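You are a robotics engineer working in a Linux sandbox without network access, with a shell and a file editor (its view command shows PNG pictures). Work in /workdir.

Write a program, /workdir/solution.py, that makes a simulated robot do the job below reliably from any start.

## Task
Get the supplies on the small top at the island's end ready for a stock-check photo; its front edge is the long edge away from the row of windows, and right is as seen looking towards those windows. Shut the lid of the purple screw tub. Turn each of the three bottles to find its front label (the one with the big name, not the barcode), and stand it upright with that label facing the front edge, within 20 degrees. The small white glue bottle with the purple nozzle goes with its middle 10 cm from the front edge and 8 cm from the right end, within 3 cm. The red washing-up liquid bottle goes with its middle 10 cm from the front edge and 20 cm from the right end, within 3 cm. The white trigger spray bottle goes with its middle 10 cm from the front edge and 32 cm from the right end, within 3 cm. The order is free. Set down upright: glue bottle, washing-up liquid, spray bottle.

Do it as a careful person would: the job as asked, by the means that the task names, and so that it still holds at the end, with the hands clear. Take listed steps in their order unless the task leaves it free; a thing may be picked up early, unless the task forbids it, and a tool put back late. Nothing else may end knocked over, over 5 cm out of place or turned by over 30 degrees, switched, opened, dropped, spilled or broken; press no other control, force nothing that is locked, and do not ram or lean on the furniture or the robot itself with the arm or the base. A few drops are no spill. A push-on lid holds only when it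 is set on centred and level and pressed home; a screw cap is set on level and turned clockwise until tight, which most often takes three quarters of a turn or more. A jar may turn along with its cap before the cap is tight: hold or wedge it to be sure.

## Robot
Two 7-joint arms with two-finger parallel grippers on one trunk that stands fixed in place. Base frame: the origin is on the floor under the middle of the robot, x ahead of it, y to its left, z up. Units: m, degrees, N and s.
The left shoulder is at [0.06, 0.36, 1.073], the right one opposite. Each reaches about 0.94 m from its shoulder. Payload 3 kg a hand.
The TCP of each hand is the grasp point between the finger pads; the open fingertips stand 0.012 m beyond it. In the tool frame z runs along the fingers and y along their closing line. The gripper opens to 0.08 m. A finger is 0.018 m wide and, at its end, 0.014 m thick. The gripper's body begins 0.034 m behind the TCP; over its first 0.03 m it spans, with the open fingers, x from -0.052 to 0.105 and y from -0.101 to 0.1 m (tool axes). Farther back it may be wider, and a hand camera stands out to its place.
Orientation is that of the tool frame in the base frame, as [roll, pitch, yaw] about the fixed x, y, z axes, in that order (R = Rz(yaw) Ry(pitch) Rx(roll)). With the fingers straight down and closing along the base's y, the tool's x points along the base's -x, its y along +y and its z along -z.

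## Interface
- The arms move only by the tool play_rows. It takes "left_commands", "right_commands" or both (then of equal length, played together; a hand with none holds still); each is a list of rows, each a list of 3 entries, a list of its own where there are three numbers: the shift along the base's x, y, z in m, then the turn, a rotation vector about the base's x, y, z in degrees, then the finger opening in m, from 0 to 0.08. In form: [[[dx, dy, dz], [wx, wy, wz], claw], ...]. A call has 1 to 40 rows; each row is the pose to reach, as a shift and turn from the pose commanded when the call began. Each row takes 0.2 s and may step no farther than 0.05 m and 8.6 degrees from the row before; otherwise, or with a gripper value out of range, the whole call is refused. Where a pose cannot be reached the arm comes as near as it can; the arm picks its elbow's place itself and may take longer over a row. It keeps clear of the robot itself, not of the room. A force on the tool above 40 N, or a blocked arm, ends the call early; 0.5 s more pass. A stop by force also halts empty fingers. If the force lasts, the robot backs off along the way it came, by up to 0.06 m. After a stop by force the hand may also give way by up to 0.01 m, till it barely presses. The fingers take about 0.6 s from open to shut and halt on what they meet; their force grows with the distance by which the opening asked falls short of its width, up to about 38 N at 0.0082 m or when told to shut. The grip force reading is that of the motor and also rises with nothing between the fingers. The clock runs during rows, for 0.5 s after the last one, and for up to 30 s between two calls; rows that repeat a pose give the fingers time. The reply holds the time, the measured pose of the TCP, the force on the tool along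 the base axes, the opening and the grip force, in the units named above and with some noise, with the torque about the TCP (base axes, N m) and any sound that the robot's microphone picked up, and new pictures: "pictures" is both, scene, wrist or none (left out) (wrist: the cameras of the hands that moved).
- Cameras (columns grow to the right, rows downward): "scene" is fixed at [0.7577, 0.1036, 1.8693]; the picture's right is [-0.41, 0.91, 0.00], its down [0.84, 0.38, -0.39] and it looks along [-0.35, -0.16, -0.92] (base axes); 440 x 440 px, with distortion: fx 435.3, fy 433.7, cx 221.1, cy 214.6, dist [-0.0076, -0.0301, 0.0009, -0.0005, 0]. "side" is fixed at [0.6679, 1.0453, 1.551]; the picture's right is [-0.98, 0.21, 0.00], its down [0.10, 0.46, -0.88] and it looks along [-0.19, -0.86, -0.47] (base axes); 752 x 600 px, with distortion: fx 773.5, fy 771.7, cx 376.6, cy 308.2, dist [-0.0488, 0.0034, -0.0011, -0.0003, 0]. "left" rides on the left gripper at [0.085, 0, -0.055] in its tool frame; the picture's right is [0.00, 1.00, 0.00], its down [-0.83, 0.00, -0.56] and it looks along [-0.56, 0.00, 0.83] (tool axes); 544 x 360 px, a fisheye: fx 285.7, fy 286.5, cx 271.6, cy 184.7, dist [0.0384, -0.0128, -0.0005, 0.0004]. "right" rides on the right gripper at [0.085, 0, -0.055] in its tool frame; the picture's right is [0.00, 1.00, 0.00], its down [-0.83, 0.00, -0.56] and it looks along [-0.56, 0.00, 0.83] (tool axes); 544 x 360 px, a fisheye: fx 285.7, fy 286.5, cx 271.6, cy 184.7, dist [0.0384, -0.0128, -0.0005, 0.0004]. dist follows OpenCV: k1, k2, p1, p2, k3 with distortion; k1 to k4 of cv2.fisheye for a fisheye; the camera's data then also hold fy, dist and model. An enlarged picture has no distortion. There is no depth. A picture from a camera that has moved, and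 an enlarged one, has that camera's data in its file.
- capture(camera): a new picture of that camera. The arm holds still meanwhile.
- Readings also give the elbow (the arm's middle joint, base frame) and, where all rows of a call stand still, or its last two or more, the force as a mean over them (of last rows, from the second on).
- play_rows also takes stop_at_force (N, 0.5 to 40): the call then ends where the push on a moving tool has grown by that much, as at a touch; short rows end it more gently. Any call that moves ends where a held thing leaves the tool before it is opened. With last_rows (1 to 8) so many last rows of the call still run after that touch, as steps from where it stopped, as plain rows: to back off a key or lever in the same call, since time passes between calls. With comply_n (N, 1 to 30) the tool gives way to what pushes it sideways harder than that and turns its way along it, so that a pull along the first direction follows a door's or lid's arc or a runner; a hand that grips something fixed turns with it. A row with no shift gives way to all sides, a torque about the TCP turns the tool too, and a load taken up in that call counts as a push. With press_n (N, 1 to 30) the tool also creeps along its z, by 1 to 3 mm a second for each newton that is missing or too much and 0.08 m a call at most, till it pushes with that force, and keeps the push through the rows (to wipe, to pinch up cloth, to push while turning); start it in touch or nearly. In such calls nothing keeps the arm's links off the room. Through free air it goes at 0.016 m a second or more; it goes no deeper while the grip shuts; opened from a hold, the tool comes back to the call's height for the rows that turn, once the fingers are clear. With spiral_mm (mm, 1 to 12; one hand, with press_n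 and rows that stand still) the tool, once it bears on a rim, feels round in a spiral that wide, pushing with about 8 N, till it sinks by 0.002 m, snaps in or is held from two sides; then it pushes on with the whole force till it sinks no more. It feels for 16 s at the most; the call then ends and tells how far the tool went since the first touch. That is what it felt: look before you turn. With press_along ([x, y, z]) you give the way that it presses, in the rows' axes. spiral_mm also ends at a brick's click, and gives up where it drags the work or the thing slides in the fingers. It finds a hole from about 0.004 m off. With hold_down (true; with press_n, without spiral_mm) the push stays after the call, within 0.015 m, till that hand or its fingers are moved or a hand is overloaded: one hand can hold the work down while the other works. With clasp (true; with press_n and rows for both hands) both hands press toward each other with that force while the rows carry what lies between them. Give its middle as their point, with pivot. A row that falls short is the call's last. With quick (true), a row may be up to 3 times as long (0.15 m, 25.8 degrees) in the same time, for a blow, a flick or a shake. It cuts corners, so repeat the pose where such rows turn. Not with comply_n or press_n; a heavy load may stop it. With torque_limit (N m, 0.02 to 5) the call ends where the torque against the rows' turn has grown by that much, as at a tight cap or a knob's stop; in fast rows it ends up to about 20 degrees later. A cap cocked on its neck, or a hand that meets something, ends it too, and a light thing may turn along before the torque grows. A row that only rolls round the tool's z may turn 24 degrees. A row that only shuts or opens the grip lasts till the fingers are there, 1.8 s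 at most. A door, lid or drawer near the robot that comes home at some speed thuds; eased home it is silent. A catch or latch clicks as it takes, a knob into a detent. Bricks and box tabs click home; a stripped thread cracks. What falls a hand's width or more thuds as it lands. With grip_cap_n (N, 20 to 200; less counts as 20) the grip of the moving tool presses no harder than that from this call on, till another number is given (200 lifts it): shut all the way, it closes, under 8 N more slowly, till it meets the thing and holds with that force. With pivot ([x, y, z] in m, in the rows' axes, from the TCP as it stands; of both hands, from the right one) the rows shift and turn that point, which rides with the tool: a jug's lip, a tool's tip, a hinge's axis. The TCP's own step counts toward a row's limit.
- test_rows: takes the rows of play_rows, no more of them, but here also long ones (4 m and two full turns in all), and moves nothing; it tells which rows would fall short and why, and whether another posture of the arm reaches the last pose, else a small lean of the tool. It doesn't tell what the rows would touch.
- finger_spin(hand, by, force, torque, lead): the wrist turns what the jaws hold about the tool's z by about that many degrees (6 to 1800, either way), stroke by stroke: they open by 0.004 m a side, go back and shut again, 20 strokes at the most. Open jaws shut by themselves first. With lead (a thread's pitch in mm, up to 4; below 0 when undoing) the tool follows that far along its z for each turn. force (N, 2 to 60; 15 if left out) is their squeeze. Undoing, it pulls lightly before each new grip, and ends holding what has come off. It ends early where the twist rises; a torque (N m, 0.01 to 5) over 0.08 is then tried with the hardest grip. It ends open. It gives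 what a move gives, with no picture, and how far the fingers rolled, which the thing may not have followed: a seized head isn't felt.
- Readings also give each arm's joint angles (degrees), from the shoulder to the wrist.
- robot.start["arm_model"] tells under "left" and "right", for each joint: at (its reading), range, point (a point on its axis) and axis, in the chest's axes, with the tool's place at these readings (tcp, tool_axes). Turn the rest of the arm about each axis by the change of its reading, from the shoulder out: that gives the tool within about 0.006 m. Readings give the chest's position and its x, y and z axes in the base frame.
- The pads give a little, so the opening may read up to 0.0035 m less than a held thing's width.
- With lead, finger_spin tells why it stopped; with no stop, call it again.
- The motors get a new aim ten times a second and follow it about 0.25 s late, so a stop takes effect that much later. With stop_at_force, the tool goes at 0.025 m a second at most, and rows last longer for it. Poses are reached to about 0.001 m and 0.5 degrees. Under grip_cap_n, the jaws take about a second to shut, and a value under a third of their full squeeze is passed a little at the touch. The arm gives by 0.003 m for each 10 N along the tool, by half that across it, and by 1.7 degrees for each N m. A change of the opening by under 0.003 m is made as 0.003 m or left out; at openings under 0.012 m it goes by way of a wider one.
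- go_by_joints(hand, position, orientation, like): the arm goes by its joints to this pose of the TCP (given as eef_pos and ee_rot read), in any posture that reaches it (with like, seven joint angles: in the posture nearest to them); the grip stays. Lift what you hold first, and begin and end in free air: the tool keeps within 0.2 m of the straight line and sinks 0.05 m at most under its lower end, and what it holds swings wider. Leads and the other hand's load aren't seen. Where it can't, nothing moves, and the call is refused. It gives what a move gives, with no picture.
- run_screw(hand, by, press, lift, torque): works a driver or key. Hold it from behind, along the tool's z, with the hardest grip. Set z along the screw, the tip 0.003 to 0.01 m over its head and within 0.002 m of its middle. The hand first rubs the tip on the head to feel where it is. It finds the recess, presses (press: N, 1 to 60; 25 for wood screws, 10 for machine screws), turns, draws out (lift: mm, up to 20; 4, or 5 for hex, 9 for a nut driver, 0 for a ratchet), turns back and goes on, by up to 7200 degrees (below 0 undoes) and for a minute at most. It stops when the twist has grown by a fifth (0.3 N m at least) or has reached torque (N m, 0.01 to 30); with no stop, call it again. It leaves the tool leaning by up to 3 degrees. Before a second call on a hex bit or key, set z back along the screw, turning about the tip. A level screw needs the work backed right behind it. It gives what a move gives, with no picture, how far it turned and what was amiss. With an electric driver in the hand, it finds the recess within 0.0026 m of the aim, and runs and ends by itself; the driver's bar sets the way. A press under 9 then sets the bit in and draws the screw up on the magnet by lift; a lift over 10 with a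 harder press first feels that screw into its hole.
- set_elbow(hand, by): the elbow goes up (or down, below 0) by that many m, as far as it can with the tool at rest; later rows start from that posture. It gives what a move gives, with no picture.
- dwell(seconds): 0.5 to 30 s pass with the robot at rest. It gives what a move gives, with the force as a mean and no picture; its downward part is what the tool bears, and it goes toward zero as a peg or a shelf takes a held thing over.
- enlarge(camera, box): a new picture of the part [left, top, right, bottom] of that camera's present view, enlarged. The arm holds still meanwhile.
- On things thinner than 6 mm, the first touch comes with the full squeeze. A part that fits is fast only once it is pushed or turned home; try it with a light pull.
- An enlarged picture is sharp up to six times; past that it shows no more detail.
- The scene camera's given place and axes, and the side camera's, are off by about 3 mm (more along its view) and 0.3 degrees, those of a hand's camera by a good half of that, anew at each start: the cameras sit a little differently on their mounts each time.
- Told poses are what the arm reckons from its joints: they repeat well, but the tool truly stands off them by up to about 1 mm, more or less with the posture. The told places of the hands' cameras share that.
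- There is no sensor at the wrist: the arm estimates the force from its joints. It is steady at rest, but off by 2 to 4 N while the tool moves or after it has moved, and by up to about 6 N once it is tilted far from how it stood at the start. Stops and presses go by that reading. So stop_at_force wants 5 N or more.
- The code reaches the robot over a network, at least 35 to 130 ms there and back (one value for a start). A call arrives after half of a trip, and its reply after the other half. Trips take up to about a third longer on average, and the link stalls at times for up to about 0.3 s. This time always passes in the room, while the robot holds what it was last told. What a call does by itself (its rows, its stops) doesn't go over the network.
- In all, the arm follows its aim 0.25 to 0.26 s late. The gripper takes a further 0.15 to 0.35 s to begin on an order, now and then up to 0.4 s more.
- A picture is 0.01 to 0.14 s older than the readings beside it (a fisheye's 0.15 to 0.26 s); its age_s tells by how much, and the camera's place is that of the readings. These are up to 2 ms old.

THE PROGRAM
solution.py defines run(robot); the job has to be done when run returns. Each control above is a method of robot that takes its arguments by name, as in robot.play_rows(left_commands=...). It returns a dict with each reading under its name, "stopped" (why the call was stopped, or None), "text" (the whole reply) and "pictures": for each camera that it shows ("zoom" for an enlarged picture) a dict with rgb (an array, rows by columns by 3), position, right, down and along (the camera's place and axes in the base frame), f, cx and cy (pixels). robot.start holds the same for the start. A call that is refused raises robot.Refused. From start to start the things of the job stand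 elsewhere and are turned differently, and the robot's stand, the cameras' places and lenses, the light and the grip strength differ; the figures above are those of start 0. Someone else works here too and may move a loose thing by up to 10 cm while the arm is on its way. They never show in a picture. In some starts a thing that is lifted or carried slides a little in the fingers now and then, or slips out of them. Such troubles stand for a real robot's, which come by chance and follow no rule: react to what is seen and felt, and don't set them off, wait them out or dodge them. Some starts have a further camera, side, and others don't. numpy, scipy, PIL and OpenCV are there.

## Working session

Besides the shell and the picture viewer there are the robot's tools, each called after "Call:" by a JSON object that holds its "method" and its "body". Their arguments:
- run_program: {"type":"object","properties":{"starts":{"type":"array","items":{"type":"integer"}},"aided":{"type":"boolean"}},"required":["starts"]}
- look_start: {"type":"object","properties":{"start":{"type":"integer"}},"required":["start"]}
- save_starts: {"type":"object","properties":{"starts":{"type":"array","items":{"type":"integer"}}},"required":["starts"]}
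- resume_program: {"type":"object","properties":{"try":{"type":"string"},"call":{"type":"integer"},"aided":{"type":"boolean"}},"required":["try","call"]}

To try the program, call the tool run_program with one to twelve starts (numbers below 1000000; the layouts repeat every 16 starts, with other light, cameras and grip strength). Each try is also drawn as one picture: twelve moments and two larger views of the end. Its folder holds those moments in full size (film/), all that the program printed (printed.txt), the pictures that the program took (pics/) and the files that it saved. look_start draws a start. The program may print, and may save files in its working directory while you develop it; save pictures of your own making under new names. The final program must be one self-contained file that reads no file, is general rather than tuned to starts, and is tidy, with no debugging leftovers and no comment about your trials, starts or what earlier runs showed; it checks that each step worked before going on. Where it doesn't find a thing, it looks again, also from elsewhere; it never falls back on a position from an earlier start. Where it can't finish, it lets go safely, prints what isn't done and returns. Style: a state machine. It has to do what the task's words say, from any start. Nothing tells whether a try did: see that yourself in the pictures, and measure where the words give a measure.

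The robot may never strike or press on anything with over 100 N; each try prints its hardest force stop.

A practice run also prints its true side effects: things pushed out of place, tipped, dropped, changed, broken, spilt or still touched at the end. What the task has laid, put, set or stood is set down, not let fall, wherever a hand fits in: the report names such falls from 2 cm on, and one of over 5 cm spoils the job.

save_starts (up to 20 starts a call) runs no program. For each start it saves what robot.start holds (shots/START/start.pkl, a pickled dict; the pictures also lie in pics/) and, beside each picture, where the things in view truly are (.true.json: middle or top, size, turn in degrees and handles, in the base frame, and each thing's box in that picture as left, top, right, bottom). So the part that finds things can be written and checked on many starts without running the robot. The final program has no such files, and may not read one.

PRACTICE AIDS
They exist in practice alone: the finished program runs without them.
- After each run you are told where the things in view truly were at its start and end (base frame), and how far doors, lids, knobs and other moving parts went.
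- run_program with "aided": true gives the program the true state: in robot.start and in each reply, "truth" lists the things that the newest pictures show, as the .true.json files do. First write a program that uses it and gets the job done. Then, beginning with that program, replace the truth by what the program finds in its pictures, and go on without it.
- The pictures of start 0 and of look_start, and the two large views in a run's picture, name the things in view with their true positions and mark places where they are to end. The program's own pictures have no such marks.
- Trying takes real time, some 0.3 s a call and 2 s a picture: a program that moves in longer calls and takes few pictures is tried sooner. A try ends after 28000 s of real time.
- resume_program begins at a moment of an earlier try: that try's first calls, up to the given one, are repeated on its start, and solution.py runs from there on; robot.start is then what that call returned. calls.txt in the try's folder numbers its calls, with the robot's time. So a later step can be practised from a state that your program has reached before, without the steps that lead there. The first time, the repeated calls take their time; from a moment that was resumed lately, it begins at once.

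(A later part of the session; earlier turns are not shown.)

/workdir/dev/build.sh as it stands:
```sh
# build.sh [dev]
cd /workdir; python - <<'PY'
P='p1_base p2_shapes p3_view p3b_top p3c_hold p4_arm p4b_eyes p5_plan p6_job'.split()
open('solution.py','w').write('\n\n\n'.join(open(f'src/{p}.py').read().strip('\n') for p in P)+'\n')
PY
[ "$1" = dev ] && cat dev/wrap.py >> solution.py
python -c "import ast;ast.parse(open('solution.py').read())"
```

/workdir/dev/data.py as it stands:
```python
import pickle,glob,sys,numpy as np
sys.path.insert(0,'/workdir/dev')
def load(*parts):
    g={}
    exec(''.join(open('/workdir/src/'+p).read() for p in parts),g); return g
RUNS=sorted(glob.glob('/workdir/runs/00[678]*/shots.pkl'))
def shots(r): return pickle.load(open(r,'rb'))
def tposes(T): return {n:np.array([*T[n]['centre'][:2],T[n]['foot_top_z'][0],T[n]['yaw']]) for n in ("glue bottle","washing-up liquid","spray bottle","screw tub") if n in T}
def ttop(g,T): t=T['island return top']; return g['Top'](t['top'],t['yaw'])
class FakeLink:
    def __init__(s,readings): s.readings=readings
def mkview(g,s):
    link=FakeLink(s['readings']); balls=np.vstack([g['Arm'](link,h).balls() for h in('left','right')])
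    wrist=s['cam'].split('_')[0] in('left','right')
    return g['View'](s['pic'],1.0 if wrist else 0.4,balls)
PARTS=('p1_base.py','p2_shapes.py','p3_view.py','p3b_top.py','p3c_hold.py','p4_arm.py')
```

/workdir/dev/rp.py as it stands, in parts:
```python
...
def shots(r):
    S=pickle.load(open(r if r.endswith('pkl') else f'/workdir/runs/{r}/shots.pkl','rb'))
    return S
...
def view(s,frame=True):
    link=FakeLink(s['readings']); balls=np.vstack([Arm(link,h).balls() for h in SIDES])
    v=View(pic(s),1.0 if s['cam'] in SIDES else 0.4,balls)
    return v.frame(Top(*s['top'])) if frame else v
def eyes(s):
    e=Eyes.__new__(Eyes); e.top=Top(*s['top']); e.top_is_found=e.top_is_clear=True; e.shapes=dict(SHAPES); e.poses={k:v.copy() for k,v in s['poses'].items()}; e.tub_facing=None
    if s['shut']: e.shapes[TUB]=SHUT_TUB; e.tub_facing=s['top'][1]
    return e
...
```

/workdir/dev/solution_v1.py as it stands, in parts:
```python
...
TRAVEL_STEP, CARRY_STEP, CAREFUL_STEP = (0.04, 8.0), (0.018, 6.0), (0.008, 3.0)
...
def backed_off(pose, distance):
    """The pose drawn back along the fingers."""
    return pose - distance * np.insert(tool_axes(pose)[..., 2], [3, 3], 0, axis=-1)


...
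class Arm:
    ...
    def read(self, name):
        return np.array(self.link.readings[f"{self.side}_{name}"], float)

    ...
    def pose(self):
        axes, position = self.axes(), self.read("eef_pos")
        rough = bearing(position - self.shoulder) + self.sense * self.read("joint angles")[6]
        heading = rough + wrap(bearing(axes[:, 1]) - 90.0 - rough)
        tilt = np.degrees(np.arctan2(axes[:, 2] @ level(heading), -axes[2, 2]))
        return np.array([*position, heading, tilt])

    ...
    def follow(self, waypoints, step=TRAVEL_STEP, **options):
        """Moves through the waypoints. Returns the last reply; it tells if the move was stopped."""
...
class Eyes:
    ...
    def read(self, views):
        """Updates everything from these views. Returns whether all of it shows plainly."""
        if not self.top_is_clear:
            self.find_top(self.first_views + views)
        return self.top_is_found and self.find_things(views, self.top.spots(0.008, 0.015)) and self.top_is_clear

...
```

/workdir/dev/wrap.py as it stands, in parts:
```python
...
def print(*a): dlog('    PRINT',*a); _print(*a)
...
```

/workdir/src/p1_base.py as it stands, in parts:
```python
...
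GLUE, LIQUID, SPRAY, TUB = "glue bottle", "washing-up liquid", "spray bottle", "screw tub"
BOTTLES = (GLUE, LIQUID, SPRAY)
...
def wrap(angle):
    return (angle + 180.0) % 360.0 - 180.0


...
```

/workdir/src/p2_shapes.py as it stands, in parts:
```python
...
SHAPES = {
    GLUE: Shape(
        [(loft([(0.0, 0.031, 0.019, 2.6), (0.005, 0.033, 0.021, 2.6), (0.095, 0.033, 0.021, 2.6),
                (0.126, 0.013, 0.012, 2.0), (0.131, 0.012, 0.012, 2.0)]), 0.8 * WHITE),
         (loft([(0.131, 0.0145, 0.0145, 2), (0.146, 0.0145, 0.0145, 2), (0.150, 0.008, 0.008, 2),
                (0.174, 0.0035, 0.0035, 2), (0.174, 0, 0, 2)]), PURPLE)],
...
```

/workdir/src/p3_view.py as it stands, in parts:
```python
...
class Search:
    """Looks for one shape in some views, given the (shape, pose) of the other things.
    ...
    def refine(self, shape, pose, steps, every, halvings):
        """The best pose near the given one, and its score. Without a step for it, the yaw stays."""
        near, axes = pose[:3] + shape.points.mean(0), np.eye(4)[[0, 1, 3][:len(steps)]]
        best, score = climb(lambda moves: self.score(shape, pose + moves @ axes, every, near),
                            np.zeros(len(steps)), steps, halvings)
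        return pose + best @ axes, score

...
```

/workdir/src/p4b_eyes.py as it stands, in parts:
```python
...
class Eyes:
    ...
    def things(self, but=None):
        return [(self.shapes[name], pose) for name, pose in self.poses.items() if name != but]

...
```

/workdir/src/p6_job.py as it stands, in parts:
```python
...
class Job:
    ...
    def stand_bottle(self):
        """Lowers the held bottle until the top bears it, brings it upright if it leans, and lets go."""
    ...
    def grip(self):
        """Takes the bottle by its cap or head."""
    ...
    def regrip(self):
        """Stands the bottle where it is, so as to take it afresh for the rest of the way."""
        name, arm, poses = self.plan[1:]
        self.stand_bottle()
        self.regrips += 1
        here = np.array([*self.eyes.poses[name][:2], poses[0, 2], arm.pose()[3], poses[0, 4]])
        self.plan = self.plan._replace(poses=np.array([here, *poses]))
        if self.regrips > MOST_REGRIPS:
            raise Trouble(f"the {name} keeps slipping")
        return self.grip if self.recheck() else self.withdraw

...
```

Call:
{"method": "resume_program", "body": {"try": "016_start115", "call": 55, "aided": true}}

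```text
start 115: the program ran to its end; ended at 57 s after 2 calls; force stops 1, the hardest at 40 N; side effects: none; picture: runs/017_start115/film.png
truly, at the start (base frame, m): screw tub lid middle [0.742, 0.161, 0.987], turned to 105.0 degrees (shut 0.0, open 115.0); glue bottle middle [0.484, -0.218, 0.957], turned -61.0 degrees; island return top top [0.59, -0.032, 0.87], turned -135.0 degrees; washing-up liquid middle [0.593, -0.129, 0.982], turned 174.0 degrees; spray bottle middle [0.705, -0.042, 1.005], turned -15.0 degrees; spray bottle trigger middle [0.67, -0.033, 1.095], turned to -0.0 degrees (shut 0.0, open 20.0); screw tub middle [0.701, 0.12, 0.905], turned -135.0 degrees
truly, at the end (base frame, m): screw tub lid middle [0.742, 0.161, 0.987], turned to 105.0 degrees (shut 0.0, open 115.0); glue bottle middle [0.447, -0.174, 0.957], turned -110.0 degrees; island return top top [0.59, -0.032, 0.87], turned -135.0 degrees; washing-up liquid middle [0.593, -0.129, 0.982], turned 174.0 degrees; spray bottle middle [0.705, -0.042, 1.005], turned -15.0 degrees; spray bottle trigger middle [0.67, -0.033, 1.095], turned to -0.0 degrees (shut 0.0, open 20.0); screw tub middle [0.701, 0.12, 0.905], turned -135.0 degrees
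truly, parts that move: screw tub lid turns from 0 (shut) to 115 (open) degrees: 105 at the start, 105 to 105 on the way, 105 at the end; spray bottle trigger turns from 0 (shut) to 20 (open) degrees: -0 at the start, -0 to -0 on the way, -0 at the end
time_s: 56.4
left_eef_pos: [0.4174, 0.5254, 1.3206]
left_ee_rot: [-179.9, 31.5, 107.2]
left_contact_force: [0.1, 1.1, -0.1]
left_torque: [-0.03, -0.12, -0.24]
left_opening: 0.0801
left_finger_force: 0.1
left_joint angles: [24.1, -36.1, -43.5, 108.8, 7.6, 97.1, -85.5]
left_elbow: [-0.0431, 0.4679, 1.364]
right_eef_pos: [0.4439, -0.1734, 1.0113]
right_ee_rot: [-179.8, -0.3, 161.3]
right_contact_force: [-0.7, -0.6, 3.2]
right_torque: [0.18, -0.14, -0.25]
right_opening: 0.0796
right_finger_force: 0.0
right_joint angles: [10.9, -16.7, 14.9, 145.6, 5.6, 51.0, 40.4]
right_elbow: [0.042, -0.342, 1.3989]
right joints allow a turn about the tool's z of: [80.0, -260.0]
chest position: [-0.0001, -0.0, 1.0729]
chest axes: [[1.0, 0.0, 0.0], [0.0, 1.0, 0.0], [0.0, 0.0, 1.0]]
stops so far: 1, the hardest at 40 N
stopped in row 5 (right hand): the force on the tool passed its limit at 40 N (the readings are from after the stop); the commanded pose is now the measured one
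```

```bash
cd /workdir; cat > solution.py <<'E'
def run(robot):
    def show(tag, r):
        print(tag, r["right_eef_pos"], r["right_contact_force"], r["right_opening"], r["stopped"] if "stopped" in r else "")
    show("start", robot.start)
    show("rest", robot.play_rows(right_commands=[[[0, 0, 0], [0, 0, 0], 0.08]] * 3))
    for k in range(4):
        show("+5", robot.play_rows(right_commands=[[[0, 0, 0.0025], [0, 0, 0], 0.08], [[0, 0, 0.005], [0, 0, 0], 0.08], [[0, 0, 0.005], [0, 0, 0], 0.08]]))
    for k in range(4):
        show("-5", robot.play_rows(right_commands=[[[0, 0, -0.0025], [0, 0, 0], 0.08], [[0, 0, -0.005], [0, 0, 0], 0.08], [[0, 0, -0.005], [0, 0, 0], 0.08]]))
    for k in range(3):
        show("-2", robot.play_rows(right_commands=[[[0, 0, -0.002], [0, 0, 0], 0.08]] * 2, stop_at_force=9))
E
```

```text
(no output)
```

Call:
{"method": "resume_program", "body": {"try": "016_start115", "call": 49, "aided": true}}

```text
start 115: the program ran to its end; ended at 66 s after 12 calls; force stops 0; side effects: none; picture: runs/018_start115/film.png
truly, at the start (base frame, m): screw tub lid middle [0.742, 0.161, 0.987], turned to 105.0 degrees (shut 0.0, open 115.0); glue bottle middle [0.484, -0.218, 0.957], turned -61.0 degrees; island return top top [0.59, -0.032, 0.87], turned -135.0 degrees; washing-up liquid middle [0.593, -0.129, 0.982], turned 174.0 degrees; spray bottle middle [0.705, -0.042, 1.005], turned -15.0 degrees; spray bottle trigger middle [0.67, -0.033, 1.095], turned to -0.0 degrees (shut 0.0, open 20.0); screw tub middle [0.701, 0.12, 0.905], turned -135.0 degrees
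truly, at the end (base frame, m): screw tub lid middle [0.742, 0.161, 0.987], turned to 105.0 degrees (shut 0.0, open 115.0); glue bottle middle [0.447, -0.174, 0.957], turned -110.0 degrees; island return top top [0.59, -0.032, 0.87], turned -135.0 degrees; washing-up liquid middle [0.593, -0.129, 0.982], turned 174.0 degrees; spray bottle middle [0.705, -0.042, 1.005], turned -15.0 degrees; spray bottle trigger middle [0.67, -0.033, 1.095], turned to -0.0 degrees (shut 0.0, open 20.0); screw tub middle [0.701, 0.12, 0.905], turned -135.0 degrees
truly, parts that move: screw tub lid turns from 0 (shut) to 115 (open) degrees: 105 at the start, 105 to 105 on the way, 105 at the end; spray bottle trigger turns from 0 (shut) to 20 (open) degrees: -0 at the start, -0 to -0 on the way, -0 at the end
start [0.4437, -0.1696, 1.0267] [-1.0, -3.1, 13.4] 0.0288 None
rest [0.4435, -0.1697, 1.0267] [0.3, -1.8, -0.3] 0.0796 None
+5 [0.4422, -0.1697, 1.0256] [-0.1, -1.6, -1.2] 0.0796 None
+5 [0.4425, -0.1696, 1.0309] [-0.7, 0.6, -1.0] 0.0796 None
+5 [0.4424, -0.1696, 1.0351] [-0.7, 0.1, -1.6] 0.0796 None
+5 [0.4421, -0.1695, 1.0404] [-0.2, -0.9, -0.7] 0.0796 None
-5 [0.4423, -0.1695, 1.0357] [0.1, -1.1, 2.2] 0.0796 None
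-5 [0.4426, -0.1696, 1.0307] [-0.9, -1.3, 1.7] 0.0796 None
-5 [0.4423, -0.1696, 1.025] [-0.6, -2.8, 2.3] 0.0796 None
-5 [0.4423, -0.1696, 1.0202] [-1.6, -0.1, 1.2] 0.0796 None
-2 [0.4423, -0.1696, 1.0183] [0.1, -0.6, 3.5] 0.0796 None
-2 [0.4424, -0.1696, 1.0168] [0.7, 0.6, 1.2] 0.0796 None
-2 [0.4425, -0.1698, 1.0148] [0.0, -0.2, 1.5] 0.0796 None
```

```bash
cd /workdir; python - <<'PY'
p='src/p6_job.py'
s=open(p).read()
old='''        self.stand_bottle()
        self.regrips += 1
'''
new='''        self.stand_bottle()
        # The hand is still commanded a little into the top; a move in free air evens that out.
        arm.follow([backed_off(arm.pose(), 0.012)], CAREFUL_STEP)
        self.regrips += 1
'''
assert old in s
open(p,'w').write(s.replace(old,new))
PY
sh dev/build.sh
cat src/p2_shapes.py; cat dev/wrap.py; cat dev/rp.py; ls runs | tr '\n' ' '
```

```text
# ------------------------------------------------------------------------------------ shapes
# A thing's pose is [x, y, z, yaw] of the middle of its foot. Its own x runs along its width, and
# its front label faces its own -y.

RED, PURPLE, TEAL, DARK, WHITE = np.eye(5, dtype=np.float32)
FRONT, BACK, AROUND = -1, 1, 0
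GRAIN = 0.003


def loft(profile):
    """Samples (points, normals, areas) of a surface whose rounded sections are given as rows of
    height, half width, half depth and squareness."""
    rings = subdivide(profile, np.array([GRAIN, GRAIN, GRAIN, np.inf]))
    parts = []
    for lower, upper in zip(rings[:-1], rings[1:]):
        middle = (lower + upper) / 2
        around = np.linspace(0, 2 * np.pi, 4 * int(2 + 0.8 * (middle[1] + middle[2]) / GRAIN) + 1)
        c, s = np.cos(around), np.sin(around)

        def outline(z, a, b, n):
            r = (np.abs(c) ** n + np.abs(s) ** n) ** (-1 / n)
            return np.stack([a * r * c, b * r * s, np.full_like(c, z)], -1)

        low, high = outline(*lower), outline(*upper)
        across = np.cross(high[1:] - low[:-1], high[:-1] - low[1:]) / 2
        parts.append(((low[1:] + low[:-1] + high[1:] + high[:-1]) / 4, unit(across),
                      np.linalg.norm(across, axis=1)))
    return [np.concatenate(column) for column in zip(*parts)]


def block(low, high, grain=GRAIN):
    """Surface samples (points, normals, areas) of a box."""
    size = np.subtract(high, low)
    counts = np.ceil(size / grain).astype(int)
    cells = [a + (np.arange(n) + 0.5) * s / n for a, s, n in zip(low, size, counts)]
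    parts = []
    for axis, (face, sign) in itertools.product(range(3), ((low, -1), (high, 1))):
        points = lattice(*([face[k]] if k == axis else cells[k] for k in range(3)))
        area = np.prod(np.delete(size / counts, axis))
        parts.append((points, np.tile(sign * np.eye(3)[axis], (len(points), 1)), np.full(len(points), area)))
    return [np.concatenate(column) for column in zip(*parts)]


# Where a bottle is taken: the height and width there, the opening to ask of the fingers, and the
# headings that the hand may have. On a round cap the fingers go only a little under its width, so
# that they don't snap shut and flick the bottle away if it slips.
Grip = namedtuple("Grip", "height width claw headings")


class Shape:
    """A thing's surface and colours. Each part is a surface and its colour. Each patch of print
    is (face, half width, bottom, top, colour); later patches cover earlier ones. The beacon is a
    colour and heights on the thing's axis at which it shows from all sides. The head is a box that
    may hide other parts."""

    def __init__(self, parts, patches, beacon, grip=None, head=None):
        self.points, self.normals, self.areas = (np.concatenate([p[k] for p, _ in parts]) for k in range(3))
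        self.paint = np.concatenate([np.tile(colour, (len(p[0]), 1)) for p, colour in parts])
        x, y, z = self.points.T
        for face, half_width, bottom, top, colour in patches:
            self.paint[(face * y >= 0) & (np.abs(x) <= half_width) & (bottom <= z) & (z <= top)] = colour
        self.beacon, self.grip, self.head = beacon, grip, head
        self.hull = self.points[np.unique(np.floor(self.points / 0.014), axis=0, return_index=True)[1]]

    def unshaded(self, samples, eyes):
        """For each eye (in the thing's frame) and sample: whether the head leaves it in sight."""
        if self.head is None:
            return True
        points = self.points[samples]
        low, high = ((corner - points) / (eyes[:, None] - points + 1e-9) for corner in self.head)
        enters, leaves = np.minimum(low, high).max(-1), np.maximum(low, high).min(-1)
        return (enters > leaves) | (enters < 0.002)


def placed(points, poses):
    """Points of a thing, in the base frame, at one pose or at each of many."""
    return points @ np.swapaxes(about_z(poses[..., 3]), -1, -2) + poses[..., None, :3]


def tub_with_lid(angle):
    parts = [(loft([(0.0, 0.041, 0.027, 8), (0.070, 0.046, 0.031, 8)]), 0.8 * PURPLE)]
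    if angle:
        parts.append((loft([(0.070, 0.046, 0.031, 8), (0.070, 0, 0, 8)]), 0.7 * PURPLE + 0.2 * DARK))
    points, normals, areas = block((0.0, -0.031, 0.0), (0.092, 0.031, 0.002))
    swing = Rotation.from_euler("y", -angle, degrees=True)
    parts.append(((swing.apply(points) + LID_HINGE, swing.apply(normals), areas), (0.55 if angle else 0.9) * WHITE))
    return Shape(parts, [(AROUND, 0.05, 0.0, 0.015, 0.4 * PURPLE), (FRONT, 0.029, 0.026, 0.048, 0 * WHITE),
                         (FRONT, 0.018, 0.008, 0.026, 0 * WHITE)], (PURPLE, 0.01, 0.03, 0.05))


SPRAY_HEAD = (-0.040, -0.012, 0.240), (0.035, 0.012, 0.268)
SHAPES = {
    GLUE: Shape(
        [(loft([(0.0, 0.031, 0.019, 2.6), (0.005, 0.033, 0.021, 2.6), (0.095, 0.033, 0.021, 2.6),
                (0.126, 0.013, 0.012, 2.0), (0.131, 0.012, 0.012, 2.0)]), 0.8 * WHITE),
         (loft([(0.131, 0.0145, 0.0145, 2), (0.146, 0.0145, 0.0145, 2), (0.150, 0.008, 0.008, 2),
                (0.174, 0.0035, 0.0035, 2), (0.174, 0, 0, 2)]), PURPLE)],
        [(AROUND, 0.04, 0.0, 0.03, 0.4 * WHITE), (FRONT, 0.029, 0.013, 0.072, 0.8 * DARK),
         (FRONT, 0.009, 0.050, 0.068, 0.4 * WHITE), (FRONT, 0.029, 0.072, 0.088, 0.55 * PURPLE + 0.3 * WHITE)],
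        (PURPLE, 0.135, 0.145, 0.155), Grip(0.1435, 0.029, 0.026, range(0, 360, 15))),
    LIQUID: Shape(
        [(loft([(0.0, 0.036, 0.023, 2.6), (0.005, 0.039, 0.025, 2.6), (0.03, 0.039, 0.025, 2.6),
                (0.065, 0.034, 0.022, 2.6), (0.105, 0.039, 0.025, 2.6), (0.128, 0.039, 0.025, 2.6),
                (0.193, 0.013, 0.013, 2.0)]), RED),
         (loft([(0.193, 0.015, 0.015, 2), (0.209, 0.015, 0.015, 2), (0.211, 0.0095, 0.0095, 2),
                (0.224, 0.009, 0.009, 2), (0.224, 0, 0, 2)]), 0.9 * WHITE)],
        [(FRONT, 0.031, 0.049, 0.101, 0.2 * WHITE), (FRONT, 0.017, 0.030, 0.058, 0.7 * RED),
         (BACK, 0.030, 0.022, 0.092, 0.6 * WHITE)],
        (RED, 0.11, 0.14, 0.17), Grip(0.200, 0.030, 0.027, range(0, 360, 15))),
    SPRAY: Shape(
        [(loft([(0.0, 0.050, 0.027, 2.6), (0.005, 0.0525, 0.029, 2.6), (0.10, 0.0525, 0.029, 2.6),
                (0.18, 0.0135, 0.0135, 2.0), (0.207, 0.0135, 0.0135, 2.0)]), 0.8 * WHITE),
         (loft([(0.207, 0.016, 0.016, 2), (0.225, 0.016, 0.016, 2), (0.228, 0.011, 0.011, 2),
                (0.237, 0.011, 0.011, 2)]), 0.9 * TEAL),
         (block(*SPRAY_HEAD), 0.8 * WHITE),
         (block((-0.058, -0.008, 0.249), (-0.042, 0.008, 0.265)), 0.9 * TEAL),
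         (block((-0.044, -0.005, 0.202), (-0.036, 0.005, 0.242)), 0.7 * TEAL)],
        [(AROUND, 0.06, 0.0, 0.04, 0.4 * WHITE), (FRONT, 0.046, 0.012, 0.099, 0.75 * TEAL),
         (FRONT, 0.041, 0.064, 0.092, 0.3 * TEAL + 0.3 * WHITE), (FRONT, 0.046, 0.030, 0.047, 0.3 * TEAL),
         (BACK, 0.045, 0.077, 0.085, 0.35 * TEAL + 0.5 * WHITE)],
        (TEAL, 0.207, 0.215, 0.223), Grip(0.253, 0.024, 0.0, (0, 180)), SPRAY_HEAD),
    TUB: tub_with_lid(105.0),
}
SHUT_TUB = tub_with_lid(0.0)

# The hand in its tool frame: body, counterweight, camera with its stalk, and wrist.
HAND_BODY = np.concatenate([block(low, high, 0.016)[0] for low, high in [
    ((-0.022, -0.104, -0.060), (0.022, 0.104, -0.034)), ((-0.031, -0.104, -0.105), (0.031, 0.104, -0.060)),
    ((-0.053, -0.018, -0.083), (-0.030, 0.018, -0.044)), ((0.030, -0.006, -0.097), (0.078, 0.006, -0.070)),
    ((0.075, -0.015, -0.082), (0.111, 0.015, -0.044)), ((-0.045, -0.092, -0.155), (0.045, 0.092, -0.105))]])
OPEN_HAND = np.vstack([HAND_BODY, lattice([-0.009, 0.009], [-0.055, -0.04, 0.04, 0.055], spread(-0.034, 0.012, 0.016))])
CAMERA_PLACE, CAMERA_LEAN = np.array([0.085, 0.0, -0.055]), 34.0


# ---- dev wrapper
import sys as _sys, pickle as _pickle, time as _time
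DEV={'T':{},'shots':[],'calls':0}
_log=open('log.txt','w')
def dlog(*a): _print(*a,file=_log); _log.flush()
def _truth(r):
    for t in r.get('truth') or []:
        o=DEV['T'].get(t['name']); DEV['T'][t['name']]=t
        if o and 'centre' in t and (np.linalg.norm(np.subtract(o['centre'],t['centre']))>0.0015 or abs(o.get('yaw',0)-t.get('yaw',0))>1 or o.get('tilt')!=t.get('tilt') or abs(o.get('now',0)-t.get('now',0))>0.5):
            if 'trigger' in t['name'] and abs(o['now']-t['now'])<0.5: continue
            dlog('        TRUTH',t['name'],t['centre'],'yaw',t.get('yaw'),'tilt',t.get('tilt'),t.get('now',''))
def _state():
    f=_sys._getframe(1); st=''
    while f:
        if f.f_code.co_qualname.startswith('Job.') and f.f_code.co_name!='run': st=f.f_code.co_name
        f=f.f_back
    return st
_call=Link.call
def _logged(self,control,**a):
    r=_call(self,control,**a); DEV['calls']+=1; st=_state()
    h='left' if 'left_commands' in a or a.get('hand')=='left' else 'right'
    if control in('play_rows','dwell','go_by_joints'):
        dlog(f"{DEV['calls']:3d} {r['time_s']:6.1f} {st:10s} {h[0]} n{len(a.get(h+'_commands',[]))}",r[h+'_eef_pos'],[round(x) for x in r[h+'_ee_rot']],'F',r[h+'_contact_force'],'op',r[h+'_opening'],r[h+'_finger_force'],'q',[round(x) for x in r[h+'_joint angles']],r.get('heard') or '',r['stopped'] or '')
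    elif control=='test_rows' and 'short' in r['text']: dlog(DEV['calls'],st,r['text'][:200])
    _truth(r)
    if control=='capture':
        p=dict(r['pictures'][a['camera']]); p['png']=cv2.imencode('.png',p.pop('rgb'))[1]; e=DEV['job'].eyes
        DEV['shots'].append(dict(call=DEV['calls'],tag=st,cam=a['camera'],pic=p,truth=dict(DEV['T']),poses={k:v.copy() for k,v in e.poses.items()},shut=e.shapes[TUB] is SHUT_TUB,top=(e.top.middle,e.top.yaw),
            plan=DEV['job'].plan and (DEV['job'].plan.name,DEV['job'].plan.arm.side),readings={k:v for k,v in self.readings.items() if k not in('pictures','truth','text')}))
    return r
Link.call=_logged
def _err(n,p):
    t=DEV['T'].get(n)
    return f"[{np.hypot(*(p[:2]-t['centre'][:2]))*1000:.0f}mm {wrap(p[3]-t['yaw']):.0f}d]" if t else str(np.round(p[[0,1,3]],3))
def _hook(cls,name,after):
    f=getattr(cls,name)
    def g(self,*a,**k):
        t=_time.process_time(); r=f(self,*a,**k); after(self,r,_time.process_time()-t,*a); return r
    setattr(cls,name,g)
def _top(e):
    t=DEV['T'].get('island return top'); return f"top {np.round(e.top.middle[:2],3)} {e.top.yaw:.1f} clear {e.top_is_clear}"+(f" [{np.hypot(*(e.top.middle-t['top'])[:2])*1000:.0f}mm {wrap(e.top.yaw-t['yaw']):.1f}d]" if t else '')
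_hook(Eyes,'find_top',lambda e,r,t,v: dlog('    TOP',len(v),_top(e),f'{t:.0f}s'))
_hook(Eyes,'read',lambda e,r,t,v: dlog('    READ',len(v),r,*(f"{n[:5]} {_err(n,p)} m{DEV['job'].miss(n):.2f}" for n,p in e.poses.items()),'shut' if e.shapes[TUB] is SHUT_TUB else 'open',f'{t:.0f}s'))
_hook(Eyes,'shift_of',lambda e,r,t,v,n: dlog('    SHIFT',n[:5],'GONE '+_err(n,e.poses[n]) if r is None else f"{np.linalg.norm(r)*1000:.0f} {_err(n,e.poses[n]+r)}",'*' if n==DEV['job'].plan.name else ''))
_hook(Hold,'change',lambda h,r,t,*a: dlog(f'    HOLD slide {r[0]*1000:.0f} lean {np.round(r[1]*1000)} score {r[2]:.2f}'))
_hook(Job,'choose',lambda j,r,t: dlog('    PLAN',j.plan and (j.plan.name,j.plan.arm.side,round(j.plan.merit,4),np.round(j.plan.poses,3).tolist()),j.freed,f'{t:.0f}s'))
_print=print
def print(*a): dlog('    PRINT',*a); _print(*a)
def run(robot):
    _truth(robot.start); t0=_time.time()
    try: DEV['job']=Job(robot); DEV['job'].run()
    finally:
        _pickle.dump(DEV['shots'],open('shots.pkl','wb')); dlog('real',_time.time()-t0,'cpu',_time.process_time())
import pickle,glob,sys,numpy as np,cv2
sys.path.insert(0,'/workdir/dev')
from data import load,tposes,ttop,FakeLink
ALL=('p1_base.py','p2_shapes.py','p3_view.py','p3b_top.py','p3c_hold.py','p4_arm.py','p4b_eyes.py','p5_plan.py','p6_job.py')
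g=load(*ALL); globals().update({k:v for k,v in g.items() if not k.startswith('__')})
def shots(r):
    S=pickle.load(open(r if r.endswith('pkl') else f'/workdir/runs/{r}/shots.pkl','rb'))
    return S
def pic(s):
    p=dict(s['pic'])
    if 'png' in p: p['rgb']=cv2.imdecode(p['png'],1)
    return p
def view(s,frame=True):
    link=FakeLink(s['readings']); balls=np.vstack([Arm(link,h).balls() for h in SIDES])
    v=View(pic(s),1.0 if s['cam'] in SIDES else 0.4,balls)
    return v.frame(Top(*s['top'])) if frame else v
def eyes(s):
    e=Eyes.__new__(Eyes); e.top=Top(*s['top']); e.top_is_found=e.top_is_clear=True; e.shapes=dict(SHAPES); e.poses={k:v.copy() for k,v in s['poses'].items()}; e.tub_facing=None
    if s['shut']: e.shapes[TUB]=SHUT_TUB; e.tub_facing=s['top'][1]
    return e
def montage(ims,out,cols=3,h=360):
    ims=[cv2.resize(i,(int(i.shape[1]*h/i.shape[0]),h),interpolation=cv2.INTER_AREA) for i in ims]
    rows=[np.hstack(ims[k:k+cols]) for k in range(0,len(ims),cols)]; W=max(r.shape[1] for r in rows)
    cv2.imwrite(out,np.vstack([np.pad(r,((0,0),(0,W-r.shape[1]),(0,0))) for r in rows])[...,::-1])
003_start0 004_start1 004_start12 004_start13 004_start14 004_start15 004_start3 004_start4 004_start7 005_start4 006_start0 006_start15 007_start11 007_start15 007_start2 007_start24 008_start1 008_start10 008_start12 008_start13 008_start14 008_start16 008_start20 008_start3 008_start5 008_start6 008_start7 008_start9 009_start17 009_start18 010_start17 010_start18 011_start19 011_start21 011_start22 011_start23 011_start25 011_start26 011_start27 011_start28 011_start29 011_start30 011_start31 011_start40 012_start23 012_start30 012_start31 012_start40 013_start30 014_start34 014_start38 014_start41 015_start100 015_start101 015_start102 015_start103 015_start104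 015_start105 015_start106 015_start107 016_start108 016_start109 016_start110 016_start111 016_start112 016_start113 016_start114 016_start115 016_start116 016_start117 016_start118 016_start119 017_start115 018_start115 
```

```bash
cd /workdir; cat src/p3_view.py; sed -n 1,30p runs/012_start40/log.txt | cut -c1-260
```

```text
# ---------------------------------------------------------------------------------- pictures

WOOD_TINT = np.array([1.07, 1.0, 0.88], np.float32)


class Camera:
    def __init__(self, picture):
        self.place = np.array(picture["position"], float)
        self.axes = Rotation.from_matrix(np.transpose([picture[k] for k in ("right", "down", "along")])).as_matrix()
        self.focus = float(picture["f"]), float(picture.get("fy", picture["f"]))
        self.centre = float(picture["cx"]), float(picture["cy"])
        self.distortion = [float(k) for k in picture.get("dist", [])]
        self.fisheye = picture.get("model") == "fisheye"
        self.height, self.width = picture["rgb"].shape[:2]

    def project(self, points):
        """Columns, rows and distances of points. What lies behind the camera lands far outside."""
        x, y, z = np.moveaxis(((points - self.place) @ self.axes).astype(np.float32), -1, 0)
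        across = np.sqrt(x * x + y * y) + 1e-9
        if self.fisheye:
            angle = np.arctan2(across, z)
            scale = angle * np.polyval([*self.distortion[::-1], 1.0], np.minimum(angle * angle, 2.5)) / across
        else:
            scale = 1 / np.maximum(z, 1e-3)
            if self.distortion:
                k1, k2, _, _, k3 = self.distortion
                scale = scale * np.polyval([k3, k2, k1, 1.0], np.minimum((across * scale) ** 2, 1.0))
        return (self.centre[0] + self.focus[0] * scale * x, self.centre[1] + self.focus[1] * scale * y,
                np.sqrt(across * across + z * z))


class View(Camera):
    """A picture, read as the share of each model colour in each pixel. `trust` is its weight
    beside other views, and `robot` holds balls (x, y, z, radius) that cover the robot's parts."""

    def __init__(self, picture, trust, robot):
        super().__init__(picture)
        self.rgb = cv2.GaussianBlur(picture["rgb"].astype(np.float32), (0, 0), 0.8)
        self.trust = trust
        self.robot_depth = self.depth_of(robot)
        self.over_top = np.zeros((self.height, self.width), np.uint8)
        self.read_colours(0.85 * WOOD_TINT * np.percentile(self.rgb[::4, ::4], 88, axis=(0, 1)))

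    def lookup(self, image, points):
        """What the image holds at the points, their distances, and which of them are in the frame."""
        columns, rows, distances = self.project(points)
        inside = (columns >= 0) & (columns < self.width - 1) & (rows >= 0) & (rows < self.height - 1)
        index = np.where(inside, np.rint(rows) * self.width + np.rint(columns), 0).astype(np.intp)
        return image.reshape(-1, *image.shape[2:]).take(index, axis=0), distances, inside

    def nearest_of(self, balls):
        """For each pixel, the index of the nearest of the balls that covers it, or -1."""
        nearest = np.full((self.height, self.width), -1, np.int32)
        columns, rows, distances = self.project(balls[:, :3])
        radii = self.focus[0] * balls[:, 3] / distances
        ahead = ((balls[:, :3] - self.place) @ self.axes[:, 2] > 0.01) & (distances > balls[:, 3] + 0.04)
        for k in sorted(np.flatnonzero(ahead), key=lambda k: -distances[k]):
            cv2.circle(nearest, (round(columns[k]), round(rows[k])), round(radii[k]), int(k), -1)
        return nearest

    def depth_of(self, balls):
        distances = np.linalg.norm(balls[:, :3] - self.place, axis=1)
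        return np.append(distances, np.inf).astype(np.float32)[self.nearest_of(balls)]

    def edges(self, blur):
        """For each pixel, the structure tensor (xx, xy, yy), scaled by that of its surroundings."""
        image = cv2.GaussianBlur(np.log(self.rgb + 40), (0, 0), blur)
        dy, dx = np.gradient(image, axis=(0, 1))
        tensor = np.dstack([np.sum(dx * dx, -1), np.sum(dx * dy, -1), np.sum(dy * dy, -1)])
        around = cv2.GaussianBlur(tensor[..., 0] + tensor[..., 2], (0, 0), 2 + 2 * blur)
        return tensor / (around[..., None] + (0.010 / blur) ** 2)

    def read_colours(self, wood):
        """Sorts the pixels by colour, with the colour of the top's wood as the standard."""
        r, g, b = np.moveaxis(np.log(self.rgb * (WOOD_TINT / wood).astype(np.float32) + 0.08), -1, 0)
        red = ramp(r - np.maximum(g, b) - np.maximum(g - b, 0), 0.12, 0.42)
        purple = ramp(np.minimum(b - g - 0.1 * (r - g), 1.2 * (r - g)), 0.03, 0.14)
        teal = ramp(g - r - np.maximum(1.5 * (b - g), 0.3 * (g - b)), 0.02, 0.22)
        plain = 1 - np.max([red, purple, teal], axis=0)
        dark = plain * ramp(-g, 0.35, 0.8) * ramp(b - r, -0.2, -0.1)
        white = plain * ramp(g, -0.65, -0.35) * ramp(b - r, -0.16, -0.06)
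        self.shares = np.stack([red, purple, teal, dark, white], -1)
        self.wood = plain * ramp(r - b, 0.0, 0.16)

    def balance(self, spots):
        """Takes the standard for the colours from spots that mostly show the top's wood."""
        depths, distances, inside = self.lookup(self.robot_depth, spots)
        colours = self.lookup(self.rgb, spots)[0][inside & (depths > distances)]
        if len(colours) > 30:
            self.read_colours(np.median(colours, axis=0))

    def frame(self, top):
        """Notes which pixels have the top behind them, and balances the colours by it."""
        corners = top.to_base((TOP_SIZE / 2 - 0.003) * [(-1, -1), (1, -1), (1, 1), (-1, 1), (-1, -1)])
        outline = np.stack(self.project(subdivide(corners, 0.02))[:2], -1)
        self.over_top[:] = 0
        cv2.fillPoly(self.over_top, [np.rint(outline).astype(np.int32)], 1)
        self.balance(top.spots(0.01, 0.015))
        return self


class Search:
    """Looks for one shape in some views, given the (shape, pose) of the other things.

    The score of a pose is the visible area of the shape, counted as far as the pictures show its
    colours there, less the area where they don't. A colour that the background could have just as
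    well can count against a pose but not for it."""

    def __init__(self, views, others):
        self.views, self.layers = views, []
        for view in views:
            depth = view.robot_depth
            telling = np.ones_like(view.shares)
            telling[(view.over_top == 0) | np.isfinite(depth)] *= 1 - WHITE
            for shape, pose in others:
                cover = view.depth_of(np.insert(placed(shape.hull, pose), 3, 0.009, axis=1))
                telling[np.isfinite(cover)] *= shape.paint.max(0) < 0.3
                depth = np.minimum(depth, cover)
            self.layers.append(np.dstack([view.shares, telling, depth]))

    def sampled(self, shape, poses, samples, near=None):
        """For each view, pose and sample of the surface: the colours seen there, which of them are
        telling, and the sample's visible area (as if seen from as far off as `near`)."""
        turns = about_z(poses[:, 3])
        points = placed(shape.points[samples], poses)
        normals = (shape.normals[samples] * shape.areas[samples, None]) @ np.swapaxes(turns, -1, -2)
        scale = shape.areas.sum() / shape.areas[samples].sum()
        for view, layers in zip(self.views, self.layers):
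            found, distances, inside = view.lookup(layers, points)
            visible = np.maximum(np.einsum("pnk,pnk->pn", normals, view.place - points), 0) / distances
            visible *= scale * (inside & (distances < found[..., 10]))
            visible *= shape.unshaded(samples, np.einsum("pj,pjk->pk", view.place - poses[:, :3], turns))
            if near is not None:
                visible *= (np.linalg.norm(near - view.place) / distances) ** 2
            yield found[..., :5], found[..., 5:10], visible

    def score(self, shape, poses, every, near=None):
        """The score of each pose, from one in so many samples of the surface."""
        samples = slice(None, None, every)
        paint = shape.paint[samples]
        return np.concatenate([
            sum(view.trust * np.einsum("pnk,pn->p", np.minimum(paint * (2 * colours - paint), telling), visible)
                for view, (colours, telling, visible) in zip(self.views, self.sampled(shape, batch, samples, near)))
            for batch in in_batches(poses, 60000 // len(paint))])

    def refine(self, shape, pose, steps, every, halvings):
        """The best pose near the given one, and its score. Without a step for it, the yaw stays."""
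        near, axes = pose[:3] + shape.points.mean(0), np.eye(4)[[0, 1, 3][:len(steps)]]
        best, score = climb(lambda moves: self.score(shape, pose + moves @ axes, every, near),
                            np.zeros(len(steps)), steps, halvings)
        return pose + best @ axes, score

    def evidence(self, shape, pose):
        """For each view: the area of the shape's vivid colours that shows, and that should show."""
        paint = shape.paint * (RED + PURPLE + TEAL)
        areas = []
        for colours, telling, visible in self.sampled(shape, pose[None], slice(None)):
            weights = paint * telling * visible[..., None]
            areas.append((np.sum(weights * np.minimum(colours, paint)), np.sum(weights * paint)))
        return np.transpose(areas)

    def best_spots(self, shape, spots, count):
        """The few spots, well apart, at which the views best agree on the shape's beacon."""
        colour, *heights = shape.beacon
        votes = []
        for view, layers in zip(self.views, self.layers):
            found, distances, inside = view.lookup(layers, spots[:, None] + np.outer(heights, UP))
            seen = inside & (distances < found[..., 10])
            votes.append(np.mean(seen * np.minimum(found[..., :5] @ colour - 0.3, found[..., 5:10] @ colour), axis=1))
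        votes = np.sum(votes, axis=0)
        for _ in range(count):
            spot = spots[np.argmax(votes)]
            votes[np.linalg.norm(spots - spot, axis=1) < 0.03] = -np.inf
            yield spot

    def find(self, shape, spots):
        """The best pose at any of the spots, its score, and its lead over the best other facing."""
        yaws = np.arange(0, 360, 20.0)
        rough = []
        for spot in self.best_spots(shape, spots, 4):
            poses = np.insert(np.tile(spot, (len(yaws), 1)), 3, yaws, axis=1)
            pose = poses[np.argmax(self.score(shape, poses, 7))]
            rough.append(self.refine(shape, pose, (0.008, 0.008, 15.0), 7, 1))
        pose = max(rough, key=lambda fit: fit[1])[0]
        poses = pose + np.outer(yaws, [0, 0, 0, 1])
        scores = self.score(shape, poses, 3)
        first = np.argmax(scores)
        second = np.argmax(np.where(np.abs(wrap(yaws - yaws[first])) > 70, scores, -np.inf))
        fits = [self.refine(shape, poses[k], (0.004, 0.004, 8.0), 3, 1) for k in (first, second)]
        (pose, score), (rival, rival_score) = sorted(fits, key=lambda fit: -fit[1])
        lead = score - (rival_score if abs(wrap(pose[3] - rival[3])) > 30 else scores[second])
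        return *self.refine(shape, pose, (0.002, 0.002, 4.0), 2, 2), lead
    TOP 4 top [ 0.489 -0.066] -135.1 clear True [6mm -0.1d] 6s
  1    6.5 clear_view l n1 [0.6501, 0.2148, 1.2215] [180, 0, -180] F [-0.1, 0.2, 0.1] op 0.0802 0.0 q [8, 9, 6, 85, -1, 86, 14]  
  2   10.2 clear_view l n15 [0.4339, 0.4711, 1.3181] [180, 30, 96] F [0.2, 0.1, -0.4] op 0.0802 0.0 q [10, -27, -30, 108, 16, 101, -98]  
  3   11.2 clear_view r n2 [0.4602, -0.2376, 1.2202] [-180, 0, -180] F [0.1, -0.3, -0.3] op 0.0802 0.2 q [8, -26, 7, 123, 3, 83, 14]  
  4   14.6 clear_view r n14 [0.3981, -0.5348, 1.313] [-180, 28, -101] F [-1.5, -1.1, 0.5] op 0.0802 0.1 q [28, -39, -45, 109, 1, 101, -89]  
  6   18.0 survey     l n13 [0.3302, 0.0928, 1.3343] [180, 13, 135] F [-0.3, 1.0, 0.6] op 0.0802 0.1 q [2, -42, 25, 116, 21, 90, -20]  
  8   21.4 survey     l n13 [0.4344, 0.4718, 1.3175] [-180, 30, 96] F [-1.0, 1.8, 0.2] op 0.0802 0.1 q [10, -27, -31, 108, 16, 101, -98]  
    READ 5 True washi [2mm -4d] m5.31 spray [4mm 2d] m6.65 screw [4mm 1d] minf glue  [2mm 2d] m4.74 open 6s
    PLAN ('glue bottle', 'left', np.float64(0.0227), [[0.46, -0.198, 1.014, -142.0, 0.0], [0.319, -0.179, 1.014, -135.125, 0.0]]) None 1s
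 14   34.2 approach   l n21 [0.46, -0.199, 1.2002] [180, 0, 38] F [0.1, -0.8, 0.7] op 0.0802 0.0 q [44, 28, 16, 62, -7, 91, -84]  
    SHIFT glue  3 [2mm 2d] *
    SHIFT washi 5 [5mm -4d] 
    SHIFT spray 7 [7mm 2d] 
    SHIFT screw 6 [7mm 1d] 
 19   37.1 approach   l n6 [0.4601, -0.1978, 1.089] [-180, 0, 38] F [-2.2, 1.3, 1.3] op 0.0802 0.1 q [42, 25, 16, 82, -7, 74, -84]  
    SHIFT glue  1 [1mm 2d] *
    SHIFT washi 6 [5mm -4d] 
    SHIFT spray 6 [6mm 2d] 
    SHIFT screw 9 [11mm 1d] 
 24   39.4 approach   l n2 [0.4586, -0.1988, 1.063] [-180, 0, 38] F [-1.1, -0.4, -0.5] op 0.0802 0.0 q [42, 26, 16, 85, -8, 70, -83]  
 25   42.4 grip       l n10 [0.4585, -0.1992, 1.0136] [-180, 0, 38] F [-0.3, -0.2, 1.1] op 0.0802 0.1 q [42, 28, 16, 88, -8, 65, -83]  
    SHIFT glue  0 [1mm 2d] *
    SHIFT washi 8 [9mm -4d] 
    SHIFT spray 8 [7mm 2d] 
    SHIFT screw 11 [13mm 1d] 
 30   44.7 grip       l n2 [0.4583, -0.1992, 1.0138] [180, 0, 38] F [-1.8, 0.0, 0.8] op 0.0802 0.1 q [42, 28, 16, 89, -8, 64, -82]  
 31   46.5 grip       l n3 [0.4582, -0.1991, 1.0139] [180, 0, 38] F [-1.9, 0.5, 0.3] op 0.0289 12.0 q [42, 28, 16, 89, -8, 64, -82]  
 33   47.9 carry      l n3 [0.4578, -0.1991, 1.0238] [-180, 0, 38] F [-1.8, 0.2, -2.5] op 0.0289 11.6 q [42, 28, 16, 88, -8, 66, -83]  
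        TRUTH glue bottle [0.458, -0.198, 0.968] yaw -144.0 tilt 0 
    HOLD slide 0 lean [0. 0.] score 1.34
```

```bash
cd /workdir; for r in runs/01[0124]_*; do echo -n "$(basename $r): "; grep READ $r/log.txt | grep -o "glue  \[[0-9]*mm -*[0-9]*d\]" | sed 's/.*mm //; s/d\]//' | tr '\n' ' '; echo -n " | liquid "; grep READ $r/log.txt | grep -o "washi \[[0-9]*mm -*[0-9]*d\]" | sed 's/.*mm //; s/d\]//' | tr '\n' ' '; echo; done
```

```text
010_start17: 6 4 4 2 4  | liquid 4 4 2 3 1 
010_start18: 3 2 1 2 4 2 2 4 0 1  | liquid -4 -4 -3 -1 -3 2 2 0 -2 0 
011_start19: 7 4 3 1 2  | liquid -4 -4 2 -0 -0 
011_start21: -3 -3 3 -2 0 8 10  | liquid 3 2 2 4 3 2 2 
011_start22: -1 -0 -2 -2 2 0  | liquid -4 -6 2 2 4 4 
011_start23: 5 5 0 2 2 0 3 2  | liquid 0 1 2 -1 2 0 -0 2 
011_start25: 7 3 3 6 4  | liquid 4 6 4 1 2 
011_start26: -4 -4 -4 -2 -2  | liquid -1 -0 -4 -1 -4 
011_start27: 2 1 -2 2 4  | liquid 0 0 1 0 1 
011_start28: 5 -1 2 -2 -2  | liquid -2 -3 -0 0 1 
011_start29: 1 3 4 3 3  | liquid 6 6 2 2 4 
011_start30: 1 -2 -2 -3 -2  | liquid 0 2 1 1 2 
011_start31: 8 6 6 5 6 5  | liquid 2 3 2 2 2 4 
011_start40: 2 4 0 0 0 3  | liquid -4 3 -2 -2 -2 -1 
012_start23: 1 4 5 2 3  | liquid 0 2 0 0 -0 
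012_start30: 1 -2 -0 -2 -1  | liquid 1 1 1 0 0 
012_start31: 10 5 14 5 6  | liquid 4 -2 6 6 6 
012_start40: 2 1 0 -1 -0  | liquid -4 -2 -2 -1 2 
014_start34: 6 3 4 6 7 6 4 5 2  | liquid -4 -4 -3 -5 -1 -2 0 4 4 
014_start38: 5 2 2 4 0 0 -0 -0 0  | liquid -4 -2 -3 -2 -3 -2 0 0 2 
014_start41: 8 6 8 5 8 0 6 6 8 6  | liquid 4 8 6 6 4 -2 -4 2 4 -2 
```

```bash
cd /workdir; cat > dev/t_yaw.py <<'E'
from rp import *
import os, multiprocessing as mp
def one(r):
    S=shots(r); out=[]; k=0
    while k<len(S):
        s=S[k]
        if s['tag'] in('approach','grip') and s['plan'] and s['plan'][0]!=TUB and s['cam']==s['plan'][1]:
            grp=[s]
            while k+len(grp)<len(S) and S[k+len(grp)]['call']==s['call']+len(grp) and S[k+len(grp)]['cam']!=s['cam']: grp.append(S[k+len(grp)])
            if len(grp)>=3:
                name=s['plan'][0]; e=eyes(s); V=[view(x) for x in grp]; V[0].trust*=2
                t=grp[-1]['truth'].get(name)
                if t and name in e.poses:
                    se=Search(V,e.things(but=name)); p=e.poses[name]
                    a,_=se.refine(e.shapes[name],p,(0.004,0.004,4.0),2,3)
                    b,_=Search(V[:1],e.things(but=name)).refine(e.shapes[name],p,(0.004,0.004,4.0),2,3)
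                    h=s['readings'][s['cam']+'_eef_pos'][2]-0.87-SHAPES[name].grip.height
                    out.append((r,name,s['tag'],h,*[wrap(x[3]-t['yaw']) for x in (p,a,b)],np.hypot(*(a[:2]-t['centre'][:2]))*1e3))
            k+=len(grp)
        else: k+=1
    return out
if __name__=='__main__':
    runs=[os.path.basename(x) for x in sorted(glob.glob('/workdir/runs/01[012]_*'))]
    R=sum(mp.Pool(4).map(one,runs),[]); pickle.dump(R,open('/tmp/yaw.pkl','wb'))
    for n in BOTTLES:
        for lo,hi in((0.11,1),(0.03,0.11),(-1,0.03)):
            A=np.array([x[4:] for x in R if x[1]==n and lo<x[3]<=hi])
            if len(A): print(n,lo,len(A),'mean',A.mean(0).round(1),'sd',A.std(0).round(1),'max',np.abs(A).max(0).round(1))
E
nproc; time dev/py dev/t_yaw.py
```

```text
2
glue bottle 0.11 21 mean [2.6 1.  0.5 1.9] sd [3.5 4.6 5.1 0.7] max [ 9.5 10.  13.5  4.1]
glue bottle 0.03 21 mean [2.6 0.9 2.  1.7] sd [3.5 4.4 6.3 0.8] max [ 9.5 14.5 24.5  3.8]
glue bottle -1 27 mean [ 2.7 -0.7 -1.6  1.9] sd [3.7 2.6 3.7 0.8] max [ 9.5  7.5 11.   3.8]
washing-up liquid 0.11 20 mean [0.1 0.3 0.5 2. ] sd [2.9 2.9 5.4 0.9] max [ 6.   7.5 13.5  4.1]
washing-up liquid 0.03 20 mean [ 0.1 -0.1  0.1  2. ] sd [2.9 2.6 3.5 1. ] max [6.  6.5 6.5 3.8]
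washing-up liquid -1 23 mean [0.7 0.3 0.6 2.4] sd [3.7 3.4 3.4 0.9] max [9.1 8.  6.  4. ]
spray bottle 0.03 19 mean [-0.6 -0.2 -3.7  2.9] sd [2.1 2.8 4.3 2. ] max [ 4.5  6.  16.   6.9]
spray bottle -1 21 mean [-0.5 -0.4 -2.4  3.6] sd [2.  3.2 7.1 2.3] max [ 4.5 11.5 22.  12. ]
real	0m30.023s
user	0m55.580s
sys	0m1.870s
```

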